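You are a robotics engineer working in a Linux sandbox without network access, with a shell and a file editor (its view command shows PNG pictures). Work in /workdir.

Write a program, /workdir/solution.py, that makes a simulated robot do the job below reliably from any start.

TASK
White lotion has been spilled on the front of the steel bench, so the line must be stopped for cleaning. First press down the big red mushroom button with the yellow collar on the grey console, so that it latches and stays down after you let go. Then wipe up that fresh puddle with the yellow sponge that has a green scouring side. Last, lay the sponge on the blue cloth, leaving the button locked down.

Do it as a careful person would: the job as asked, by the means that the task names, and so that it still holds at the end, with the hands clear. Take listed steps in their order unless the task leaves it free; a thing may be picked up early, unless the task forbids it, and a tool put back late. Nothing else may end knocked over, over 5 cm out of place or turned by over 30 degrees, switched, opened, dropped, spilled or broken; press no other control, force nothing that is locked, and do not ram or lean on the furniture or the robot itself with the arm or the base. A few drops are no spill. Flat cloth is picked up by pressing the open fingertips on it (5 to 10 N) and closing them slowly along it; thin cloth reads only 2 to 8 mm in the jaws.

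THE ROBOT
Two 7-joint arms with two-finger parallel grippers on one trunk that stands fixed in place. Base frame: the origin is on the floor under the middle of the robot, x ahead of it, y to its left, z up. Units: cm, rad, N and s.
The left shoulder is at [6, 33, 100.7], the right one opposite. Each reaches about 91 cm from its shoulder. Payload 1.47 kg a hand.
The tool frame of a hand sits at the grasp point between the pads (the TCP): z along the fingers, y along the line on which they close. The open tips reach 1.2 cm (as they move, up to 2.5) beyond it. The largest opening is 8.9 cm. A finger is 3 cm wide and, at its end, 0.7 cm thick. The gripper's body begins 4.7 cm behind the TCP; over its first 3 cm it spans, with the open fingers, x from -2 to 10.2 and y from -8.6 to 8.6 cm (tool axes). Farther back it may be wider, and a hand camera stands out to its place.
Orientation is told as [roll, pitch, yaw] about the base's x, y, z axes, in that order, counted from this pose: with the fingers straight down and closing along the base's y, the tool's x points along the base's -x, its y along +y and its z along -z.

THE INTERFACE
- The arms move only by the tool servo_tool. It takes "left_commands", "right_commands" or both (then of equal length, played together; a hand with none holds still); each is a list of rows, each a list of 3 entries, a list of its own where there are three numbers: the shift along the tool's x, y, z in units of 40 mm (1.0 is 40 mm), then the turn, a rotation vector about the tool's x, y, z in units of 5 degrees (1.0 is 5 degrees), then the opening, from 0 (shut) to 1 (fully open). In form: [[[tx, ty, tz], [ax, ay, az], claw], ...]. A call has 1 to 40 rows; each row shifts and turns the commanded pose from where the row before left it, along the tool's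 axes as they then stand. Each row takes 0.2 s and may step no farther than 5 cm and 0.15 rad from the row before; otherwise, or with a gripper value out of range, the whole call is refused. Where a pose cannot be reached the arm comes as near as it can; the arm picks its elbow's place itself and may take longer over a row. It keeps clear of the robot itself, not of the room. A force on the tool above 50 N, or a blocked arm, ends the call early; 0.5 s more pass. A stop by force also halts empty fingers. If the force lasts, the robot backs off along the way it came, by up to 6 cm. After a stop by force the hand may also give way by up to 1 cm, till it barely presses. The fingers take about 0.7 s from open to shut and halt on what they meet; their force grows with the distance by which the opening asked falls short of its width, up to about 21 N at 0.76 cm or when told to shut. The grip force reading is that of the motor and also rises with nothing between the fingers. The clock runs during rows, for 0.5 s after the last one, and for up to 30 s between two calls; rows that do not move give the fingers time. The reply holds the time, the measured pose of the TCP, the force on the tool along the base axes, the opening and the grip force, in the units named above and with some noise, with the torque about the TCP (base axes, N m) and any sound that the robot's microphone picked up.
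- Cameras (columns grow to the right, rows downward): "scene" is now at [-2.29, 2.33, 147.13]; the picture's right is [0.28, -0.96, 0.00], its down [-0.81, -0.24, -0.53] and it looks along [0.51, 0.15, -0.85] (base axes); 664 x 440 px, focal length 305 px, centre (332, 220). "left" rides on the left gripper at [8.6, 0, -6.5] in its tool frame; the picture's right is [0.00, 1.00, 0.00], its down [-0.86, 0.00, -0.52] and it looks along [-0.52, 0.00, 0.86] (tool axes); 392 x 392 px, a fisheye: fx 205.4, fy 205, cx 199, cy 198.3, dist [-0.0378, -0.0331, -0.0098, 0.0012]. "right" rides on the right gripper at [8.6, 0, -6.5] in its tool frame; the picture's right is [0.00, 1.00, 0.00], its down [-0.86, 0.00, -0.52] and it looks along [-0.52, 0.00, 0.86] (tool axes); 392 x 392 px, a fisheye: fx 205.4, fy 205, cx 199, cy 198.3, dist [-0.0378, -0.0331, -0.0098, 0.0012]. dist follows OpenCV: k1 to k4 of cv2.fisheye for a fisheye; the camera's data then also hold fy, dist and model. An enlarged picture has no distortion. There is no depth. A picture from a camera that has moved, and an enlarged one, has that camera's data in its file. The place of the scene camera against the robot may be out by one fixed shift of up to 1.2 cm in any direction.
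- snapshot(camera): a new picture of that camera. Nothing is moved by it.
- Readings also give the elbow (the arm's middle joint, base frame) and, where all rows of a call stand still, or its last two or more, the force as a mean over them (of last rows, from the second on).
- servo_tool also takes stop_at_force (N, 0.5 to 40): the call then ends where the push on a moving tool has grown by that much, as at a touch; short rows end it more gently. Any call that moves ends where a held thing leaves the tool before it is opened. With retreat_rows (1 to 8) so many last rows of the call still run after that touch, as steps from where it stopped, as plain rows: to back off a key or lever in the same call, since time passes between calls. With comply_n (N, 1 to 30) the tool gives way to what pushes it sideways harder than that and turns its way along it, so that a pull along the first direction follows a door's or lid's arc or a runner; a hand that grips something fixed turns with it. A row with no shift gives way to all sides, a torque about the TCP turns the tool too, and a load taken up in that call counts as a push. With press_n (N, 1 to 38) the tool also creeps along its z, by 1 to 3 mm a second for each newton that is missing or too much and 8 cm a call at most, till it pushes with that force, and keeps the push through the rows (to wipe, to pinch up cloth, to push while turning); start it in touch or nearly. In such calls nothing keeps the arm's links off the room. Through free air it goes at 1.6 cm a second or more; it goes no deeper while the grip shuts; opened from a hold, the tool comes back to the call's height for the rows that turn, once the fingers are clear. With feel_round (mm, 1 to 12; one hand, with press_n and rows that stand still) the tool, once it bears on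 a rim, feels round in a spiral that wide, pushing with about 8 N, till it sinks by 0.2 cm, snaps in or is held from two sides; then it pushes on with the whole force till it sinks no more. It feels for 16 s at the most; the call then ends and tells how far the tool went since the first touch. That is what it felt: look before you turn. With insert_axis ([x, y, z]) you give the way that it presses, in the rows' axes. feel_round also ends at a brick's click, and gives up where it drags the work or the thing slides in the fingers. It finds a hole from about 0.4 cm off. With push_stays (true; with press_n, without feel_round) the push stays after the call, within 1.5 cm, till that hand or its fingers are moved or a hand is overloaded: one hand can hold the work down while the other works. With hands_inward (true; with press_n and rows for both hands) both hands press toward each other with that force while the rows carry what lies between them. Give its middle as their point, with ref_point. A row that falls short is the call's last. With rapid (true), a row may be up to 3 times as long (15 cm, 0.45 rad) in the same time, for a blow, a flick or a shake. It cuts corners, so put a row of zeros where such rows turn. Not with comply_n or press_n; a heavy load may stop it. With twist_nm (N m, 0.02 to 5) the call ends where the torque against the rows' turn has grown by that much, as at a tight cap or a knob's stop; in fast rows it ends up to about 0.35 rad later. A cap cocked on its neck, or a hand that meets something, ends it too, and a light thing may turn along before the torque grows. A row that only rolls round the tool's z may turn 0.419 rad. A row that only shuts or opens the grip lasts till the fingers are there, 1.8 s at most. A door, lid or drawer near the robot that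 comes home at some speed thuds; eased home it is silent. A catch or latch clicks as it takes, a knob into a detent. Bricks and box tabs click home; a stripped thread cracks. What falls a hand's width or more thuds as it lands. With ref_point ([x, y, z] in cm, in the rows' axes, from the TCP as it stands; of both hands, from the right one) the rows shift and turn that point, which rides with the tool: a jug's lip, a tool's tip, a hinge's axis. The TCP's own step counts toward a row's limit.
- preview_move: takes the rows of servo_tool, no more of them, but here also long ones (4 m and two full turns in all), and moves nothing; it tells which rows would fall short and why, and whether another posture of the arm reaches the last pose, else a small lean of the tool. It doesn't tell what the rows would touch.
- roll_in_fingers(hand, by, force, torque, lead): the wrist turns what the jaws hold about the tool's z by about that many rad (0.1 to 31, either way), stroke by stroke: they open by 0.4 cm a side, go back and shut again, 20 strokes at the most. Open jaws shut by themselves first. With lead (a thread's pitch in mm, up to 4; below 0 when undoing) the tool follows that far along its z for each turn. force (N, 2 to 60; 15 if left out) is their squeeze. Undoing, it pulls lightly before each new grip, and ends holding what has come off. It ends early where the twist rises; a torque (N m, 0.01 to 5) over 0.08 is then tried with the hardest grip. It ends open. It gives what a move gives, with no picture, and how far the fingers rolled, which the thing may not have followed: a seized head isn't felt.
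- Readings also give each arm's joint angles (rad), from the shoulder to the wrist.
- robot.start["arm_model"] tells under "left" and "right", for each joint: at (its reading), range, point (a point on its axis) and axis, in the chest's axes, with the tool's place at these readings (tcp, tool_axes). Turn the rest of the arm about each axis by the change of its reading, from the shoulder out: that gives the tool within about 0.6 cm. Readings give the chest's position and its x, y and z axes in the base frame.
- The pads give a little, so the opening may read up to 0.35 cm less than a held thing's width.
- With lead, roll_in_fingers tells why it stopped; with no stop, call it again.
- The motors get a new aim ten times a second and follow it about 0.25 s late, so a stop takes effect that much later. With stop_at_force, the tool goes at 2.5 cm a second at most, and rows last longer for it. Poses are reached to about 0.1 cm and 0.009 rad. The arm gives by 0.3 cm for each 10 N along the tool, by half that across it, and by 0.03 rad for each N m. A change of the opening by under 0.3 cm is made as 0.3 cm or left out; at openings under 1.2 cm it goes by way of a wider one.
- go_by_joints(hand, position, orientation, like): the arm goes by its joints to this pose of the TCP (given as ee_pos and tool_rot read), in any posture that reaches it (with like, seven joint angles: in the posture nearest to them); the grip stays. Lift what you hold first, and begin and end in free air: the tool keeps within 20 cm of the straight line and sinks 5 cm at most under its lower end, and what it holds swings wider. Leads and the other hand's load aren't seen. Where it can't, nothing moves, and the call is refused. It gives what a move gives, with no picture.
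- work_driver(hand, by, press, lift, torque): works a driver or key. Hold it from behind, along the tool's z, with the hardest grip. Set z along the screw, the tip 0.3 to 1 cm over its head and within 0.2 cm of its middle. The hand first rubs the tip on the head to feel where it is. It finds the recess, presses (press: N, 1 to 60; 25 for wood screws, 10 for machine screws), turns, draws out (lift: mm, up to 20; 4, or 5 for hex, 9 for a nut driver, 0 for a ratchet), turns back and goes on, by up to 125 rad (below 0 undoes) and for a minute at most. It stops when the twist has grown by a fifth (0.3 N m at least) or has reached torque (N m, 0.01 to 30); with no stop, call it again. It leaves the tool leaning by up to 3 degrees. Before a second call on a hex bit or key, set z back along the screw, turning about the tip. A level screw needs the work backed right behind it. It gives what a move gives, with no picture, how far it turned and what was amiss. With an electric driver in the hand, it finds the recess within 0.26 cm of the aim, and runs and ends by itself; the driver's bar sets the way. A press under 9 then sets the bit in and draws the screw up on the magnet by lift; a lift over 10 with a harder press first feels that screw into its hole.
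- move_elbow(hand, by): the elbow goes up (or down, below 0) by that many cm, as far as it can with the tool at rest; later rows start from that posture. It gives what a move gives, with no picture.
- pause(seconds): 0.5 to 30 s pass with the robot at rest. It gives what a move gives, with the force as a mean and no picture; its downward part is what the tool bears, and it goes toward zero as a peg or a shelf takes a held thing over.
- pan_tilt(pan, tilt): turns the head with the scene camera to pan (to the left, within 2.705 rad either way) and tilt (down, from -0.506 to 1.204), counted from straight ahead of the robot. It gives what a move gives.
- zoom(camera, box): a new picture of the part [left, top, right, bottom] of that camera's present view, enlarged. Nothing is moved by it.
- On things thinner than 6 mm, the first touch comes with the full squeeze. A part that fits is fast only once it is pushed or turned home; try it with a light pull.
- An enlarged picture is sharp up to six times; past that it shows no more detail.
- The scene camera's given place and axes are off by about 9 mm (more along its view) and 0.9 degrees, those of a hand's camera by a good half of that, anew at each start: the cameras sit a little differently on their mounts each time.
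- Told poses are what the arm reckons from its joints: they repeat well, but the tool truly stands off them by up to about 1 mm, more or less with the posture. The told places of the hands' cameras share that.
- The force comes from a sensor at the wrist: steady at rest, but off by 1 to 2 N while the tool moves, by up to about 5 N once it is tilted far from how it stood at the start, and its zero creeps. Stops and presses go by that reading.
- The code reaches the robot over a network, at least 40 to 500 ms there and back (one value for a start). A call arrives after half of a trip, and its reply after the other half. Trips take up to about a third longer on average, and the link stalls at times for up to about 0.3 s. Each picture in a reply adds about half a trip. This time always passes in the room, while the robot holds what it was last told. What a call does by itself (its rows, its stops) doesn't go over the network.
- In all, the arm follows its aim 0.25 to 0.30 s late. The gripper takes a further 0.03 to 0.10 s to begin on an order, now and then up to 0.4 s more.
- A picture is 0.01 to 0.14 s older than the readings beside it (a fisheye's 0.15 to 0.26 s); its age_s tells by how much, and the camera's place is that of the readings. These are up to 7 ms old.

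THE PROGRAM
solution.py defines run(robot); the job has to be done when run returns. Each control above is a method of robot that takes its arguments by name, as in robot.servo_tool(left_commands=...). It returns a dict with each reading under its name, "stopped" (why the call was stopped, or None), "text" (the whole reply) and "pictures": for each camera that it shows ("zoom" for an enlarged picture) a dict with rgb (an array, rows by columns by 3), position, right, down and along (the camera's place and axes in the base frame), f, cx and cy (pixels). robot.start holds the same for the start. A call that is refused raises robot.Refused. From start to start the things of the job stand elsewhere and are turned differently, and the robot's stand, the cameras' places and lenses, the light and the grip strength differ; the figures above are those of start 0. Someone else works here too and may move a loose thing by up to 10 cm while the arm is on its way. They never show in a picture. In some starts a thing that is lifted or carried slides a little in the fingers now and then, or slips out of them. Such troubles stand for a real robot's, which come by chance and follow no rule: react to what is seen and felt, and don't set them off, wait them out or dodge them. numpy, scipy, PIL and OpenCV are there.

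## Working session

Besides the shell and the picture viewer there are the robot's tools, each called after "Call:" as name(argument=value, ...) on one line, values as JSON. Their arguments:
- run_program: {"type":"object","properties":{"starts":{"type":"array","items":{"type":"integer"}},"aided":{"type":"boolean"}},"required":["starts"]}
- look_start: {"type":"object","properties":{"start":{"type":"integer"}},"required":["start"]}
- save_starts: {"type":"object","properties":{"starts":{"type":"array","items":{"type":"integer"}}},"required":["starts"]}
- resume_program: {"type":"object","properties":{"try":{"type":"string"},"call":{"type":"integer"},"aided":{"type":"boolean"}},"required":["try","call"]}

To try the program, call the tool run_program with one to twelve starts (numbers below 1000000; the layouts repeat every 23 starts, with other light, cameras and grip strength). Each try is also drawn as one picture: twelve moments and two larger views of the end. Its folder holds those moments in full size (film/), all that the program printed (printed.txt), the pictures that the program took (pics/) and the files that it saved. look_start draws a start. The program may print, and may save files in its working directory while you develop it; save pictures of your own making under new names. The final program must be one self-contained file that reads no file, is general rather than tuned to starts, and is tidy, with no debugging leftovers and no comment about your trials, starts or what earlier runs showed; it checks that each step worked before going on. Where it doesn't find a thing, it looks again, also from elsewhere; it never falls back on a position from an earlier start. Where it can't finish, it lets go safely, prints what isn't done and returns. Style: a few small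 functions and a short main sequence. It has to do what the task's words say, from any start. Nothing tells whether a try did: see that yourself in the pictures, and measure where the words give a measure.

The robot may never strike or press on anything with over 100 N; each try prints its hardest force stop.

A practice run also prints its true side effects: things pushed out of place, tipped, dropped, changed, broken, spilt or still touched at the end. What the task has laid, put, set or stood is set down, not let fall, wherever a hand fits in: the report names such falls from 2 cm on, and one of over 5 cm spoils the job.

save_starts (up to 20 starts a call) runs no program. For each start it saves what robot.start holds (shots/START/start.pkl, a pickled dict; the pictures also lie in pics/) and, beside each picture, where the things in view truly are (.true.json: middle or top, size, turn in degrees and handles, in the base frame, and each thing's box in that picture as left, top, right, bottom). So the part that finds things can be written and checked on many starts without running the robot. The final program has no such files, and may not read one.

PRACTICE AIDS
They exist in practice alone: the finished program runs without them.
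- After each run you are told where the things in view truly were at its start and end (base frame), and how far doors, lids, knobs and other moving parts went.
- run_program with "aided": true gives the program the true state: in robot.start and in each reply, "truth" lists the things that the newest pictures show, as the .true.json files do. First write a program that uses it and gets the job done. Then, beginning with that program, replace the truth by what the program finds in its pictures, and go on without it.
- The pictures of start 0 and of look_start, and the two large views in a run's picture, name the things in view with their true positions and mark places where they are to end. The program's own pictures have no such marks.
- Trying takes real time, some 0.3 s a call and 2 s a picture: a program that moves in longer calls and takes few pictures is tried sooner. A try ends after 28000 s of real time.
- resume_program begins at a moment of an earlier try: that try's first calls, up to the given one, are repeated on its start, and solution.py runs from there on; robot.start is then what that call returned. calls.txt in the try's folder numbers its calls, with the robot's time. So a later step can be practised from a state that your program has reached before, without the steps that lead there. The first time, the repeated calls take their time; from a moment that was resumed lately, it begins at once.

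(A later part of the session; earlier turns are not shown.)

View /workdir/dev/m0.png

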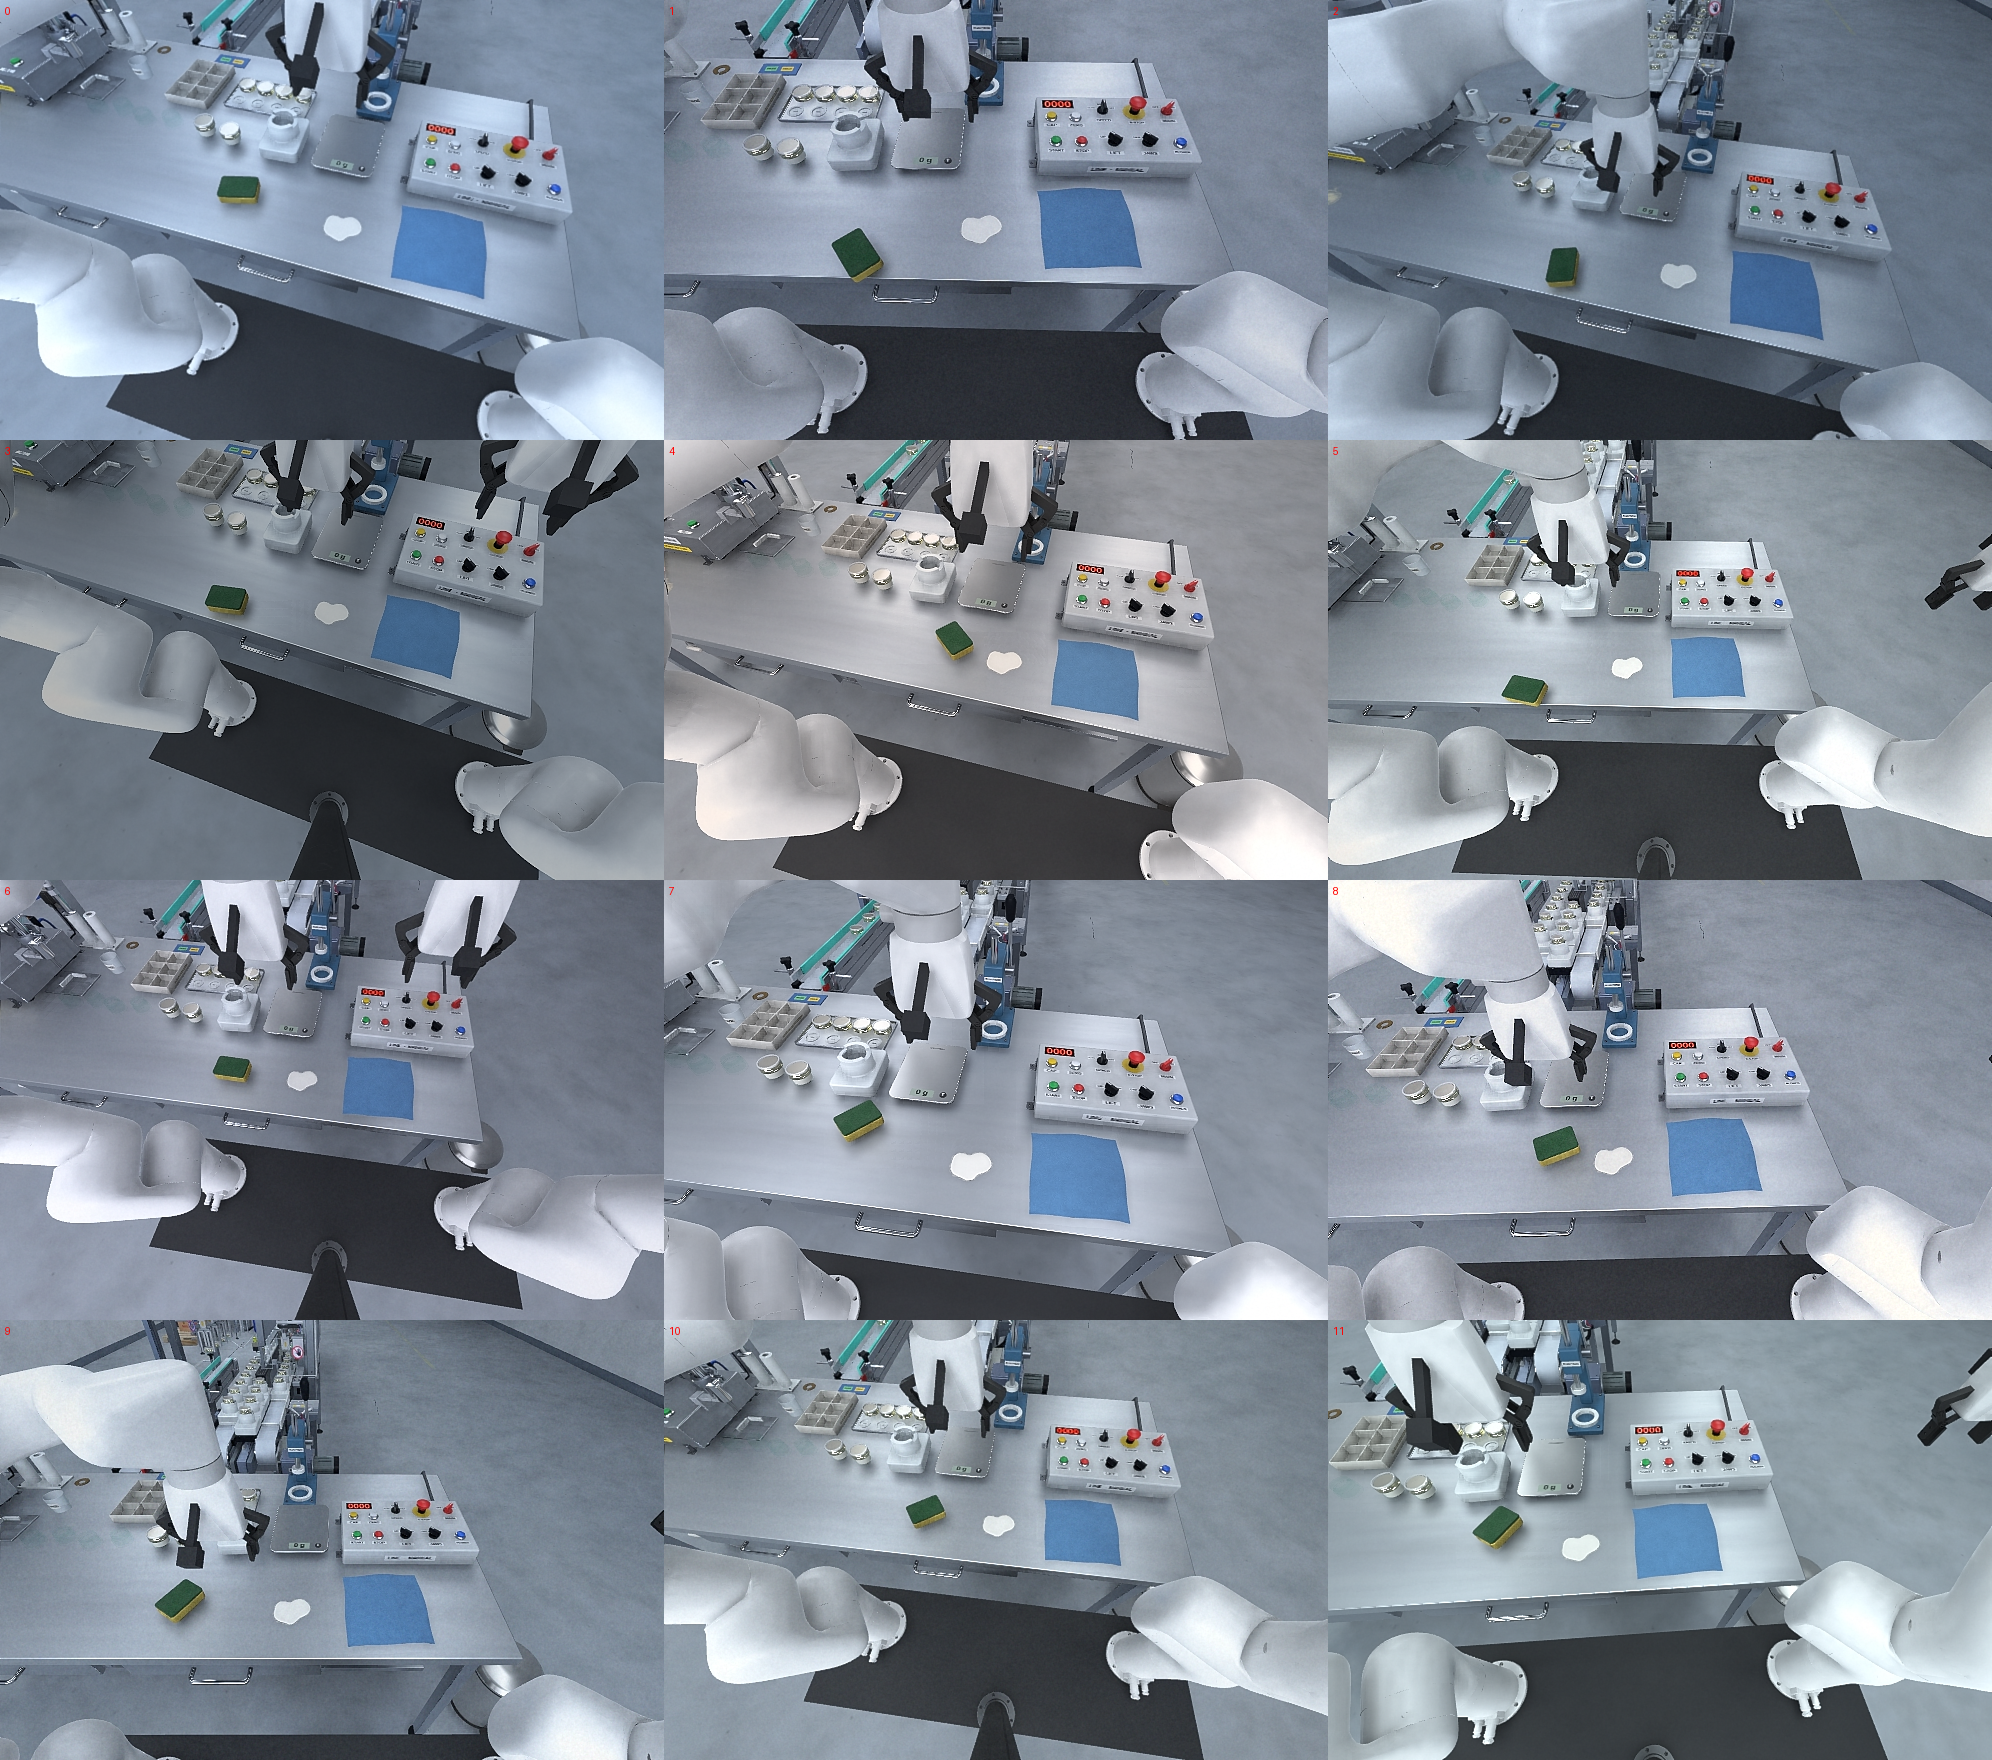

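View /workdir/dev/m1.png

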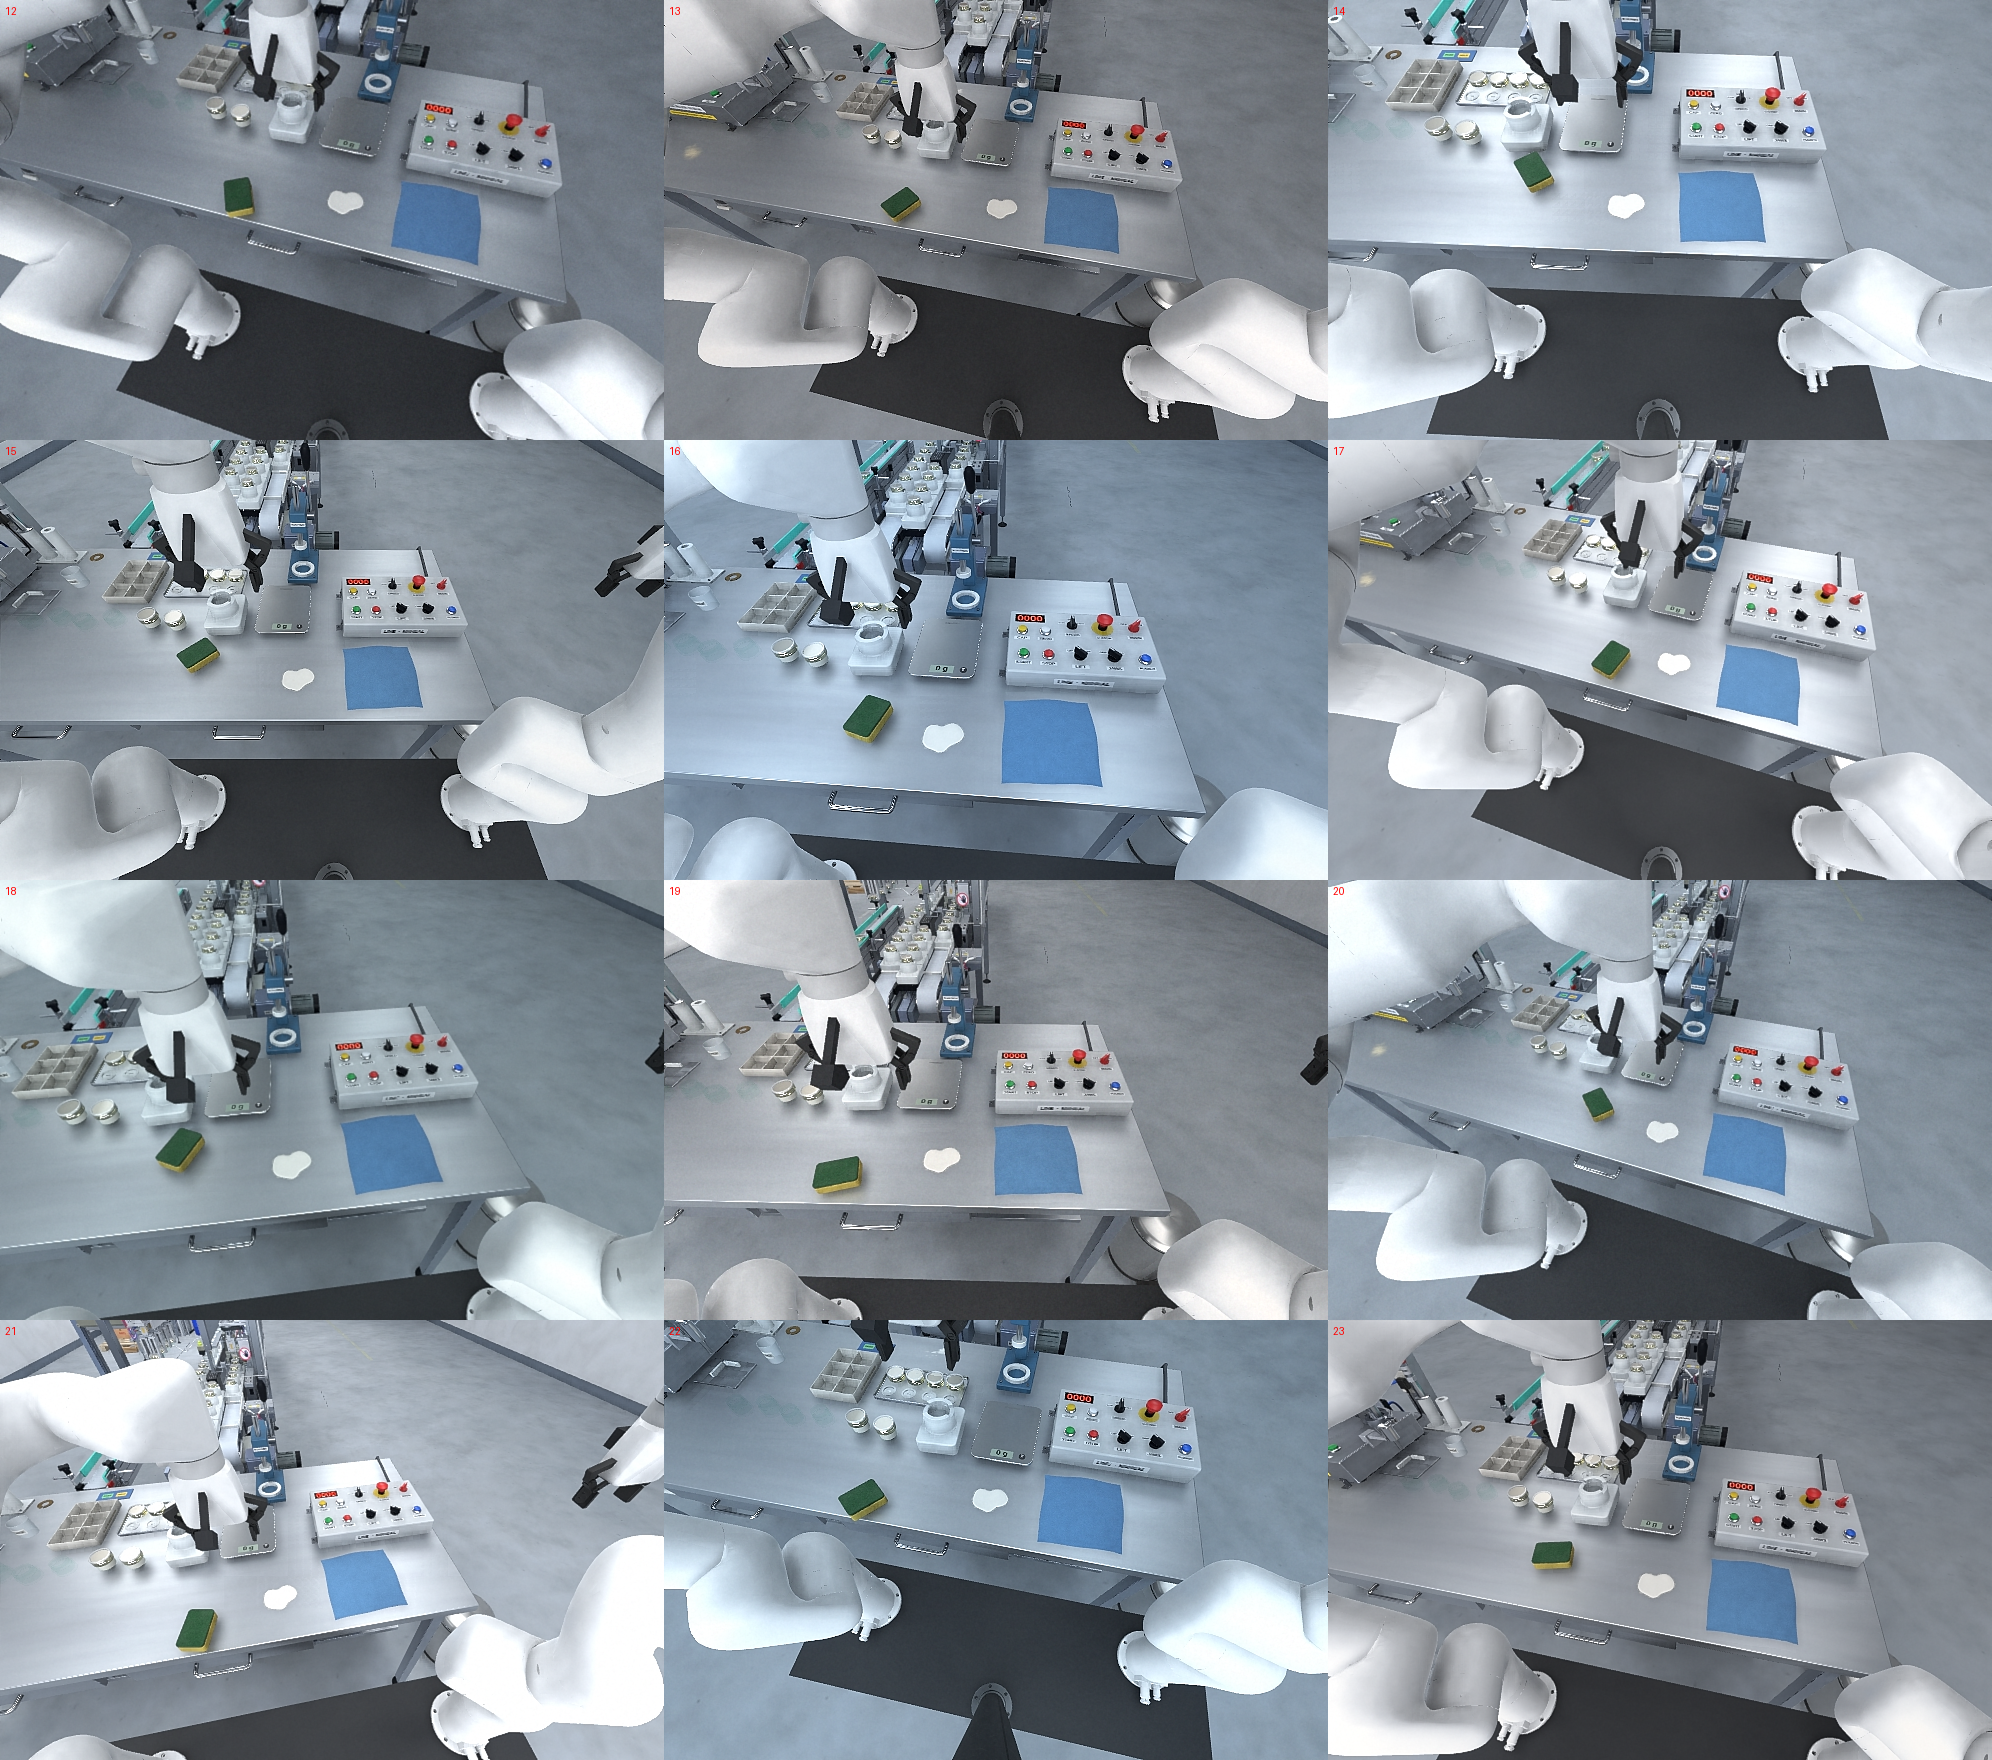

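```bash
cd /workdir; cat > dev/lib.py <<'E'
import numpy as np, cv2, pickle
from scipy.spatial.transform import Rotation as Rot
DOWN = np.diag([-1.0, 1.0, -1.0])
def frame(yaw=0.0, pitch=0.0, roll=0.0):
    return Rot.from_euler('xyz', [roll, pitch, yaw]).as_matrix() @ DOWN
class Arm:
    def __init__(s, robot, side):
        s.robot, s.side, s.claw = robot, side, 1.0
        s.take(robot.start)
    def take(s, r):
        s.r = r
        s.pos = np.array(r[s.side+'_ee_pos'], float)
        ro, pi, ya = r[s.side+'_tool_rot']
        s.R = frame(ya, pi, ro)
        s.force = np.array(r[s.side+'_ft_force'], float)
        s.opening = r[s.side+'_opening']
        return r
    def rows(s, pts, R=None, step=4.0):
        R = s.R if R is None else R
        rows, p, Rc = [], s.pos, s.R
        for q in pts:
            q = np.array(q, float)
            rv = Rot.from_matrix(Rc.T @ R).as_rotvec()
            n = int(max(1, np.ceil(np.linalg.norm(q-p)/step), np.ceil(np.linalg.norm(rv)/0.14)))
            for i in range(n):
                rows.append([(Rc.T @ (q-p)/n/4).tolist(), np.degrees(rv/n/5).tolist(), s.claw])
                Rc = Rc @ Rot.from_rotvec(rv/n).as_matrix()
            p = q
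        return rows
    def play(s, rows, **k):
        r = s.take(s.robot.servo_tool(**{s.side+'_commands': rows}, **k))
        print('--', s.side, len(rows), k, '\n', brief(r, s.side))
        return r
    def move(s, p, R=None, step=4.0, **k):
        return s.play(s.rows([p], R, step), **k)
    def still(s, n=3, **k):
        return s.play([[[0,0,0],[0,0,0],s.claw]]*n, **k)
    def grip(s, claw, n=5):
        s.claw = claw
        return s.still(n)
def brief(r, side):
    other = 'right' if side == 'left' else 'left'
    return ' | '.join(l for l in r['text'].split('\n') if not l.startswith((other, 'chest', 'head')))+' STOP=%s pics=%s' % (r['stopped'], list(r.get('pictures', {})))
def truth(r):
    t = r['truth']
    if isinstance(t, dict): t = t.get('things', t)
    return {x['name']: x for x in t}
E
cat dev/lib.py > solution.py; cat >> solution.py <<'E'
def run(robot):
    print(type(robot.start['truth']), str(robot.start['truth'])[:600])
    T = truth(robot.start)
    L, R = Arm(robot,'left'), Arm(robot,'right')
    r = robot.zoom(camera='scene', box=[290,190,400,270]); print(r['text'], {k:{a:(b.shape if a=='rgb' else b) for a,b in v.items()} for k,v in r['pictures'].items()})
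    robot.zoom(camera='scene', box=[470,100,580,180])
    robot.zoom(camera='scene', box=[190,150,300,230])
    b = np.array(T['emergency stop button']['centre'])
    R.claw = 0
    R.move(b+[-8,0,22])
    R.move(b+[0,0,10])
    robot.snapshot(camera='right')
    R.move(b+[0,0,4.5])
    R.move(b+[0,0,0], step=0.5, stop_at_force=3)
    R.still()
    for i in range(8):
        r = R.move(R.pos+[0,0,-0.25], step=0.25)
        R.still()
        print([ (x['name'],x.get('now')) for x in truth(R.r).values() if 'emer' in x['name']])
        if R.force[2]>30: break
    R.move(b+[0,0,10])
    robot.snapshot(camera='right')
    R.move(b+[-20,-20,22])
    robot.zoom(camera='scene', box=[470,100,580,180])
E
```

```text
(no output)
```

Call:
run_program(starts=[0], aided=true)

```text
start 0: the program ran to its end; ended at 37 s after 29 calls; force stops 0; side effects: sponge was laid on the spill, not wiped over it; picture: runs/003_start0/film.png
truly, at the start (base frame, cm): emergency stop button middle [66.5, -27.5, 93.6], slid to 0.0 (shut 0.0, open 0.8); sponge middle [37.5, 37.5, 86.4]; wiping cloth middle [36.3, -13.2, 84.9], its own corners [[25.6, -3.5, 85.1], [26.4, -23.2, 84.9], [46.3, -22.5, 84.9], [45.5, -2.8, 85.0]], 100% lying open; check scale tare button middle [52.9, 9.4, 86.7], slid to -0.0 (shut 0.0, open 0.2); outfeed start button middle [55.5, -7.0, 91.6], slid to -0.0 (shut 0.0, open 0.3); pusher button middle [55.5, -36.0, 91.6], slid to -0.0 (shut 0.0, open 0.3); check scale middle [61.5, 14.9, 85.7], turned -90.0 degrees; jar puck middle [58.0, 32.9, 89.2], turned -87.0 degrees; outfeed stop button middle [55.5, -13.0, 91.6], slid to -0.0 (shut 0.0, open 0.3); capper button middle [64.0, -6.5, 91.6], slid to -0.0 (shut 0.0, open 0.3);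 gripper jaw switch middle [55.5, -28.5, 92.0], turned to 0.0 degrees (shut 0.0, open 90.0); press lever middle [80.5, 7.2, 115.0], turned to -0.0 degrees (shut 0.0, open 90.0)
truly, at the end (base frame, cm): emergency stop button middle [66.5, -27.5, 92.8], slid to 0.8 (shut 0.0, open 0.8); sponge middle [37.5, 37.5, 86.4]; wiping cloth middle [36.3, -13.2, 84.9], its own corners [[25.6, -3.5, 85.1], [26.4, -23.2, 84.9], [46.3, -22.5, 84.9], [45.5, -2.8, 85.0]], 100% lying open; pusher button middle [55.5, -36.0, 91.6], slid to -0.0 (shut 0.0, open 0.3); gripper jaw switch middle [55.5, -28.5, 92.0], turned to 0.0 degrees (shut 0.0, open 90.0); main switch middle [66.5, -35.5, 92.0], turned to 90.0 degrees (shut 0.0, open 90.0); gripper lift switch middle [55.5, -20.5, 92.0], turned to 0.0 degrees (shut 0.0, open 90.0); check scale tare button middle [52.9, 9.4, 86.7], slid to -0.0 (shut 0.0, open 0.2); outfeed start button middle [55.5, -7.0, 91.6], slid to -0.0 (shut 0.0, open 0.3); outfeed speed dial middle [66.5, -19.5, 92.0], turned to 60.0 degrees (shut 0.0, open 120.0); check scale middle [61.5, 14.9, 85.7], turned -90.0 degrees; outfeed stop button middle [55.5, -13.0, 91.6], slid to -0.0 (shut 0.0, open 0.3); jar puck middle [58.0, 32.9, 89.2], turned -87.0 degrees; capper button middle [64.0, -6.5, 91.6], slid to -0.0 (shut 0.0, open 0.3); press lever middle [80.5, 7.2, 115.0], turned to -0.0 degrees (shut 0.0, open 90.0)
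truly, parts that move: emergency stop button slides from 0 (shut) to 8 (open) mm: 0 at the start, 0 to 8 on the way, 8 at the end; check scale tare button slides from 0 (shut) to 2 (open) mm: -0 at the start, -0 to -0 on the way, -0 at the end; outfeed start button slides from 0 (shut) to 3 (open) mm: -0 at the start, -0 to -0 on the way, -0 at the end; pusher button slides from 0 (shut) to 3 (open) mm: -0 at the start, -0 to -0 on the way, -0 at the end; outfeed stop button slides from 0 (shut) to 3 (open) mm: -0 at the start, -0 to -0 on the way, -0 at the end; capper button slides from 0 (shut) to 3 (open) mm: -0 at the start, -0 to -0 on the way, -0 at the end; gripper jaw switch turns from 0 (shut) to 90 (open) degrees: 0 at the start, 0 to 0 on the way, 0 at the end; press lever turns from 0 (shut) to 90 (open) degrees: -0 at the start, -0 to -0 on the way, -0 at the end
moment: [0.05, 0.13, 0.0] | right_opening: 0.0 | right_grip_force: 15.1 | right_joint angles: [-2.244, -1.216, 1.44, 1.326, 1.251, 1.77, 2.651] | right_elbow: [27.09, -15.0, 111.49] | right joints allow a turn about the tool's z of: [0.349, -5.934] STOP=None pics=[]
-- right 3 {} 
 t: 30.1 | right_ee_pos: [66.51, -27.48, 96.22] | right_tool_rot: [-0.004, -0.005, 0.003] | right_ft_force: [-2.8, 1.4, 14.8] | right_mean force: [-2.71, 1.44, 14.77] | right_moment: [0.06, 0.1, 0.0] | right_opening: 0.0 | right_grip_force: 15.1 | right_joint angles: [-2.244, -1.216, 1.44, 1.326, 1.251, 1.77, 2.651] | right_elbow: [27.09, -15.0, 111.49] | right joints allow a turn about the tool's z of: [0.349, -5.934] STOP=None pics=[]
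[('emergency stop button', 0.8)]
-- right 1 {} 
 t: 31.1 | right_ee_pos: [66.51, -27.48, 96.22] | right_tool_rot: [-0.004, -0.005, 0.003] | right_ft_force: [-3.2, 1.7, 17.7] | right_moment: [0.07, 0.16, 0.0] | right_opening: 0.0 | right_grip_force: 14.5 | right_joint angles: [-2.244, -1.216, 1.44, 1.328, 1.251, 1.768, 2.651] | right_elbow: [27.09, -14.9, 111.5] | right joints allow a turn about the tool's z of: [0.349, -5.934] STOP=None pics=[]
-- right 3 {} 
 t: 32.6 | right_ee_pos: [66.51, -27.48, 96.22] | right_tool_rot: [-0.004, -0.005, 0.003] | right_ft_force: [-3.2, 1.8, 17.6] | right_mean force: [-3.24, 1.7, 17.66] | right_moment: [0.07, 0.14, -0.02] | right_opening: 0.0 | right_grip_force: 15.0 | right_joint angles: [-2.244, -1.216, 1.44, 1.328, 1.251, 1.768, 2.651] | right_elbow: [26.98, -14.9, 111.5] | right joints allow a turn about the tool's z of: [0.349, -5.934] STOP=None pics=[]
[('emergency stop button', 0.8)]
-- right 2 {} 
 t: 33.9 | right_ee_pos: [66.53, -27.5, 102.32] | right_tool_rot: [-0.004, 0.002, 0.004] | right_ft_force: [-0.4, -0.3, -0.3] | right_moment: [0.03, -0.07, 0.0] | right_opening: 0.0 | right_grip_force: 15.5 | right_joint angles: [-2.327, -1.119, 1.426, 1.152, 1.196, 1.871, 2.709] | right_elbow: [27.61, -17.61, 114.19] | right joints allow a turn about the tool's z of: [0.349, -6.109] STOP=None pics=[]
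-- right 8 {} 
 t: 36.8 | right_ee_pos: [46.36, -47.38, 115.45] | right_tool_rot: [0.0, -0.002, 0.005] | right_ft_force: [0.3, 0.5, -0.4] | right_moment: [-0.05, 0.04, -0.01] | right_opening: 0.0 | right_grip_force: 15.3 | right_joint angles: [-2.22, -0.883, 1.025, 1.569, 0.806, 1.984, 2.121] | right_elbow: [22.21, -19.09, 121.42] | right joints allow a turn about the tool's z of: [1.222, -5.76] STOP=None pics=[]
```

```bash
cd /workdir; ls runs/003_start0 runs/003_start0/*/; cat runs/003_start0/calls.txt | cut -c1-200 | head -12; cat runs/003_start0/printed.txt | sed -E 's/right_joint angles[^|]*\|//; s/right_elbow[^|]*\|//; s/right_//g' | cut -c1-900
```

```text
runs/003_start0:
calls.txt
film
film.png
pics
printed.txt
solution.py

runs/003_start0/film/:
00_0s.png
01_6s.png
02_6s.png
03_11s.png
04_16s.png
05_16s.png
06_21s.png
07_21s.png
08_28s.png
09_34s.png
10_34s.png
11_37s.png

runs/003_start0/pics/:
000_left.json
000_left.png
000_right.json
000_right.png
000_scene.json
000_scene.png
001_zoom.json
001_zoom.png
002_zoom.json
002_zoom.png
003_zoom.json
003_zoom.png
007_right.json
007_right.png
033_right.json
033_right.png
035_zoom.json
035_zoom.png
1 0.2 s zoom
2 0.7 s zoom
3 1.2 s zoom
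4 5.8 s servo_tool
5 7.5 s servo_tool
6 7.8 s snapshot
7 9.3 s servo_tool
8 11.0 s servo_tool
9 12.4 s servo_tool
10 13.5 s servo_tool
11 15.0 s servo_tool
12 16.1 s servo_tool
<class 'list'> [{'name': 'emergency stop button', 'centre': [66.5, -27.5, 93.6], 'handles': [[66.5, -27.5, 93.8]], 'moves': 'slides', 'axis': [0.0, 0.0, -1.0], 'now': 0.0, 'shut_open': [0.0, 0.8]}, {'name': 'sponge', 'centre': [37.5, 37.5, 86.4], 'corners': [[41.5, 33.9, 85.1], [39.3, 42.6, 85.1], [33.5, 41.1, 86.5], [35.7, 32.4, 87.7]], 'top_z': 88.0}, {'name': 'wiping cloth', 'centre': [36.3, -13.2, 84.9], 'corners': [[46.3, -22.5, 84.9], [45.5, -2.8, 85.0], [25.6, -3.5, 85.1], [26.4, -23.2, 84.9]], 'top_z': 85.1, 'own_corners': [[25.6, -3.5, 85.1], [26.4, -23.2, 84.9], [46.3, -22.5, 84.9], [45.5, -2.8, 85
5.50 times; it has an f, cx and cy of its own {'zoom': {'position': array([ -2.29,   2.33, 147.13]), 'right': array([ 0.283 , -0.9591,  0.    ]), 'down': array([-0.8107, -0.2392, -0.5344]), 'along': array([ 0.5126,  0.1512, -0.8452]), 'f': 1676.7, 'cx': 260.5, 'cy': 165.0, 'age_s': 0.033, 'rgb': (440, 664, 3)}}
-- right 10 {} 
 t: 5.8 | ee_pos: [58.57, -27.54, 115.55] | tool_rot: [-0.003, 0.003, 0.003] | ft_force: [-0.4, -0.2, -0.1] | moment: [0.02, -0.06, 0.0] | opening: 0.0 | grip_force: 15.5 |   right joints allow a turn about the tool's z of: [0.349, -6.109] STOP=None pics=[]
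-- right 4 {} 
 t: 7.5 | ee_pos: [66.49, -27.55, 103.62] | tool_rot: [-0.003, 0.003, 0.003] | ft_force: [-0.1, -0.5, 0.4] | moment: [0.05, -0.01, 0.0] | opening: 0.0 | grip_force: 15.3 |   right joints allow a turn about the tool's z of: [0.349, -5.934] STOP=None pics=[]
-- right 2 {} 
 t: 9.3 | ee_pos: [66.53, -27.5, 98.12] | tool_rot: [-0.002, 0.0, 0.004] | ft_force: [0.0, 0.1, -0.2] | moment: [-0.03, 0.01, 0.0] | opening: 0.0 | grip_force: 15.4 |   right joints allow a turn about the tool's z of: [0.349, -5.934] STOP=None pics=[]
-- right 10 {'stop_at_force': 3} 
 t: 11.0 | ee_pos: [66.53, -27.46, 97.02] | tool_rot: [-0.003, 0.0, 0.004] | ft_force: [0.1, -0.1, 1.5] | moment: [-0.03, 0.03, 0.0] | opening: 0.0 | grip_force: 15.3 |   right joints allow a turn about the tool's z of: [0.349, -5.934] | stopped in row 5 (right hand): the force on the tool changed by as much as was asked; the commanded pose now lies on the row's line, as far along as the tool got STOP=stopped in row 5 (right hand): the force on the tool changed by as much as was asked; the commanded pose now lies on the row's line, as far along as the tool got pics=[]
-- right 3 {} 
 t: 12.4 | ee_pos: [66.53, -27.46, 97.02] | tool_rot: [-0.002, 0.0, 0.004] | ft_force: [0.2, -0.1, 1.4] | mean force: [0.22, -0.14, 1.41] | moment: [-0.01, 0.02, 0.0] | opening: 0.0 | grip_force: 14.8 |   right joints allow a turn about the tool's z of: [0.349, -5.934] STOP=None pics=[]
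-- right 1 {} 
 t: 13.5 | ee_pos: [66.53, -27.46, 96.99] | tool_rot: [-0.002, 0.0, 0.004] | ft_force: [-0.4, 0.3, 4.9] | moment: [0.01, 0.05, 0.01] | opening: 0.0 | grip_force: 15.3 |   right joints allow a turn about the tool's z of: [0.349, -5.934] STOP=None pics=[]
-- right 3 {} 
 t: 15.0 | ee_pos: [66.53, -27.46, 96.99] | tool_rot: [-0.002, 0.0, 0.004] | ft_force: [-0.3, 0.3, 4.7] | mean force: [-0.35, 0.4, 4.77] | moment: [0.03, 0.06, 0.0] | opening: 0.0 | grip_force: 15.0 |   right joints allow a turn about the tool's z of: [0.349, -5.934] STOP=None pics=[]
[('emergency stop button', 0.04)]
-- right 1 {} 
 t: 16.1 | ee_pos: [66.52, -27.46, 96.43] | tool_rot: [-0.002, 0.002, 0.004] | ft_force: [0.1, 0.2, 0.0] | moment: [-0.04, 0.02, 0.01] | opening: 0.0 | grip_force: 15.6 |   right joints allow a turn about the tool's z of: [0.349, -5.934] STOP=None pics=[]
-- right 3 {} 
 t: 17.6 | ee_pos: [66.53, -27.46, 96.47] | tool_rot: [-0.002, 0.0, 0.004] | ft_force: [0.2, 0.1, 0.1] | mean force: [0.01, 0.08, 0.08] | moment: [-0.01, 0.05, 0.01] | opening: 0.0 | grip_force: 15.8 |   right joints allow a turn about the tool's z of: [0.349, -5.934] | heard: click STOP=None pics=[]
[('emergency stop button', 0.79)]
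-- right 1 {} 
 t: 18.6 | ee_pos: [66.51, -27.44, 96.26] | tool_rot: [-0.002, 0.002, 0.005] | ft_force: [-0.2, -0.3, 0.2] | moment: [0.04, -0.03, 0.01] | opening: 0.0 | grip_force: 15.1 |   right joints allow a turn about the tool's z of: [0.349, -5.934] STOP=None pics=[]
-- right 3 {} 
 t: 20.1 | ee_pos: [66.51, -27.46, 96.27] | tool_rot: [-0.002, 0.002, 0.004] | ft_force: [-0.2, -0.3, 0.3] | mean force: [-0.11, -0.26, 0.18] | moment: [0.05, -0.03, 0.0] | opening: 0.0 | grip_force: 15.5 |   right joints allow a turn about the tool's z of: [0.349, -5.934] STOP=None pics=[]
[('emergency stop button', 0.79)]
-- right 1 {} 
 t: 21.1 | ee_pos: [66.51, -27.48, 96.21] | tool_rot: [-0.003, 0.0, 0.004] | ft_force: [-0.3, 0.0, 3.7] | moment: [0.02, 0.02, 0.0] | opening: 0.0 | grip_force: 15.2 |   right joints allow a turn about the tool's z of: [0.349, -5.934] STOP=None pics=[]
-- right 3 {} 
 t: 22.6 | ee_pos: [66.51, -27.48, 96.21] | tool_rot: [-0.003, 0.0, 0.004] | ft_force: [-0.6, -0.3, 3.8] | mean force: [-0.44, -0.16, 3.75] | moment: [0.05, -0.02, 0.0] | opening: 0.0 | grip_force: 15.0 |   right joints allow a turn about the tool's z of: [0.349, -5.934] STOP=None pics=[]
[('emergency stop button', 0.8)]
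-- right 1 {} 
 t: 23.7 | ee_pos: [66.51, -27.48, 96.21] | tool_rot: [-0.003, -0.002, 0.004] | ft_force: [-1.3, 0.4, 7.5] | moment: [0.07, 0.05, -0.01] | opening: 0.0 | grip_force: 15.0 |   right joints allow a turn about the tool's z of: [0.349, -5.934] STOP=None pics=[]
-- right 3 {} 
 t: 25.1 | ee_pos: [66.51, -27.48, 96.21] | tool_rot: [-0.003, -0.002, 0.004] | ft_force: [-1.1, 0.6, 7.6] | mean force: [-1.36, 0.53, 7.55] | moment: [0.04, 0.08, 0.0] | opening: 0.0 | grip_force: 15.1 |   right joints allow a turn about the tool's z of: [0.349, -5.934] STOP=None pics=[]
[('emergency stop button', 0.8)]
-- right 1 {} 
 t: 26.1 | ee_pos: [66.51, -27.48, 96.21] | tool_rot: [-0.004, -0.003, 0.003] | ft_force: [-1.9, 0.9, 10.4] | moment: [0.05, 0.07, -0.01] | opening: 0.0 | grip_force: 15.3 |   right joints allow a turn about the tool's z of: [0.349, -5.934] STOP=None pics=[]
-- right 3 {} 
 t: 27.6 | ee_pos: [66.52, -27.48, 96.22] | tool_rot: [-0.004, -0.003, 0.003] | ft_force: [-1.9, 0.7, 10.5] | mean force: [-1.9, 0.89, 10.43] | moment: [0.08, 0.07, -0.02] | opening: 0.0 | grip_force: 14.8 |   right joints allow a turn about the tool's z of: [0.349, -5.934] STOP=None pics=[]
[('emergency stop button', 0.8)]
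-- right 1 {} 
 t: 28.6 | ee_pos: [66.51, -27.48, 96.22] | tool_rot: [-0.004, -0.005, 0.003] | ft_force: [-2.6, 1.4, 14.8] | moment: [0.05, 0.13, 0.0] | opening: 0.0 | grip_force: 15.1 |   right joints allow a turn about the tool's z of: [0.349, -5.934] STOP=None pics=[]
-- right 3 {} 
 t: 30.1 | ee_pos: [66.51, -27.48, 96.22] | tool_rot: [-0.004, -0.005, 0.003] | ft_force: [-2.8, 1.4, 14.8] | mean force: [-2.71, 1.44, 14.77] | moment: [0.06, 0.1, 0.0] | opening: 0.0 | grip_force: 15.1 |   right joints allow a turn about the tool's z of: [0.349, -5.934] STOP=None pics=[]
[('emergency stop button', 0.8)]
-- right 1 {} 
 t: 31.1 | ee_pos: [66.51, -27.48, 96.22] | tool_rot: [-0.004, -0.005, 0.003] | ft_force: [-3.2, 1.7, 17.7] | moment: [0.07, 0.16, 0.0] | opening: 0.0 | grip_force: 14.5 |   right joints allow a turn about the tool's z of: [0.349, -5.934] STOP=None pics=[]
-- right 3 {} 
 t: 32.6 | ee_pos: [66.51, -27.48, 96.22] | tool_rot: [-0.004, -0.005, 0.003] | ft_force: [-3.2, 1.8, 17.6] | mean force: [-3.24, 1.7, 17.66] | moment: [0.07, 0.14, -0.02] | opening: 0.0 | grip_force: 15.0 |   right joints allow a turn about the tool's z of: [0.349, -5.934] STOP=None pics=[]
[('emergency stop button', 0.8)]
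-- right 2 {} 
 t: 33.9 | ee_pos: [66.53, -27.5, 102.32] | tool_rot: [-0.004, 0.002, 0.004] | ft_force: [-0.4, -0.3, -0.3] | moment: [0.03, -0.07, 0.0] | opening: 0.0 | grip_force: 15.5 |   right joints allow a turn about the tool's z of: [0.349, -6.109] STOP=None pics=[]
-- right 8 {} 
 t: 36.8 | ee_pos: [46.36, -47.38, 115.45] | tool_rot: [0.0, -0.002, 0.005] | ft_force: [0.3, 0.5, -0.4] | moment: [-0.05, 0.04, -0.01] | opening: 0.0 | grip_force: 15.3 |   right joints allow a turn about the tool's z of: [1.222, -5.76] STOP=None pics=[]
```

View /workdir/runs/003_start0/film.png

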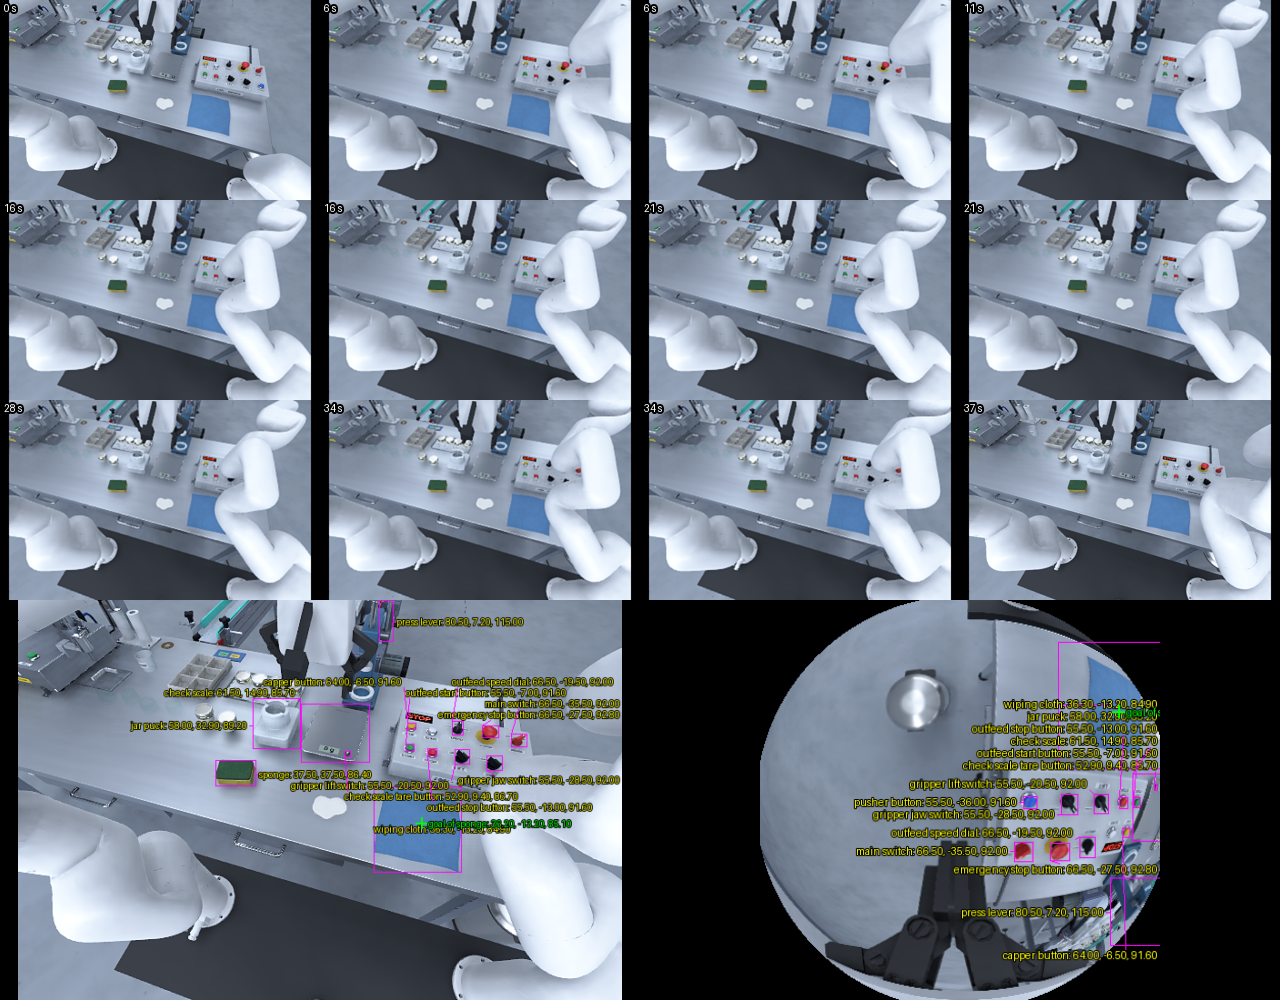

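```bash
cd /workdir; cat > dev/mont.py <<'E'
import sys
from PIL import Image, ImageDraw
out, cols, *fs = sys.argv[1:]
cols=int(cols)
ims=[Image.open(f).convert('RGB') for f in fs]
w=max(i.width for i in ims); h=max(i.height for i in ims)
W=Image.new('RGB',(w*cols,h*((len(ims)+cols-1)//cols)))
for k,(i,f) in enumerate(zip(ims,fs)):
    ImageDraw.Draw(i).text((3,3),f.replace('runs/','').replace('/pics',''),fill='red'); W.paste(i,(w*(k%cols),h*(k//cols)))
W.save(out)
E
P=runs/003_start0/pics; python3 dev/mont.py dev/a.png 3 $P/001_zoom.png $P/002_zoom.png $P/003_zoom.png $P/007_right.png $P/033_right.png $P/035_zoom.png
```

```text
(no output)
```

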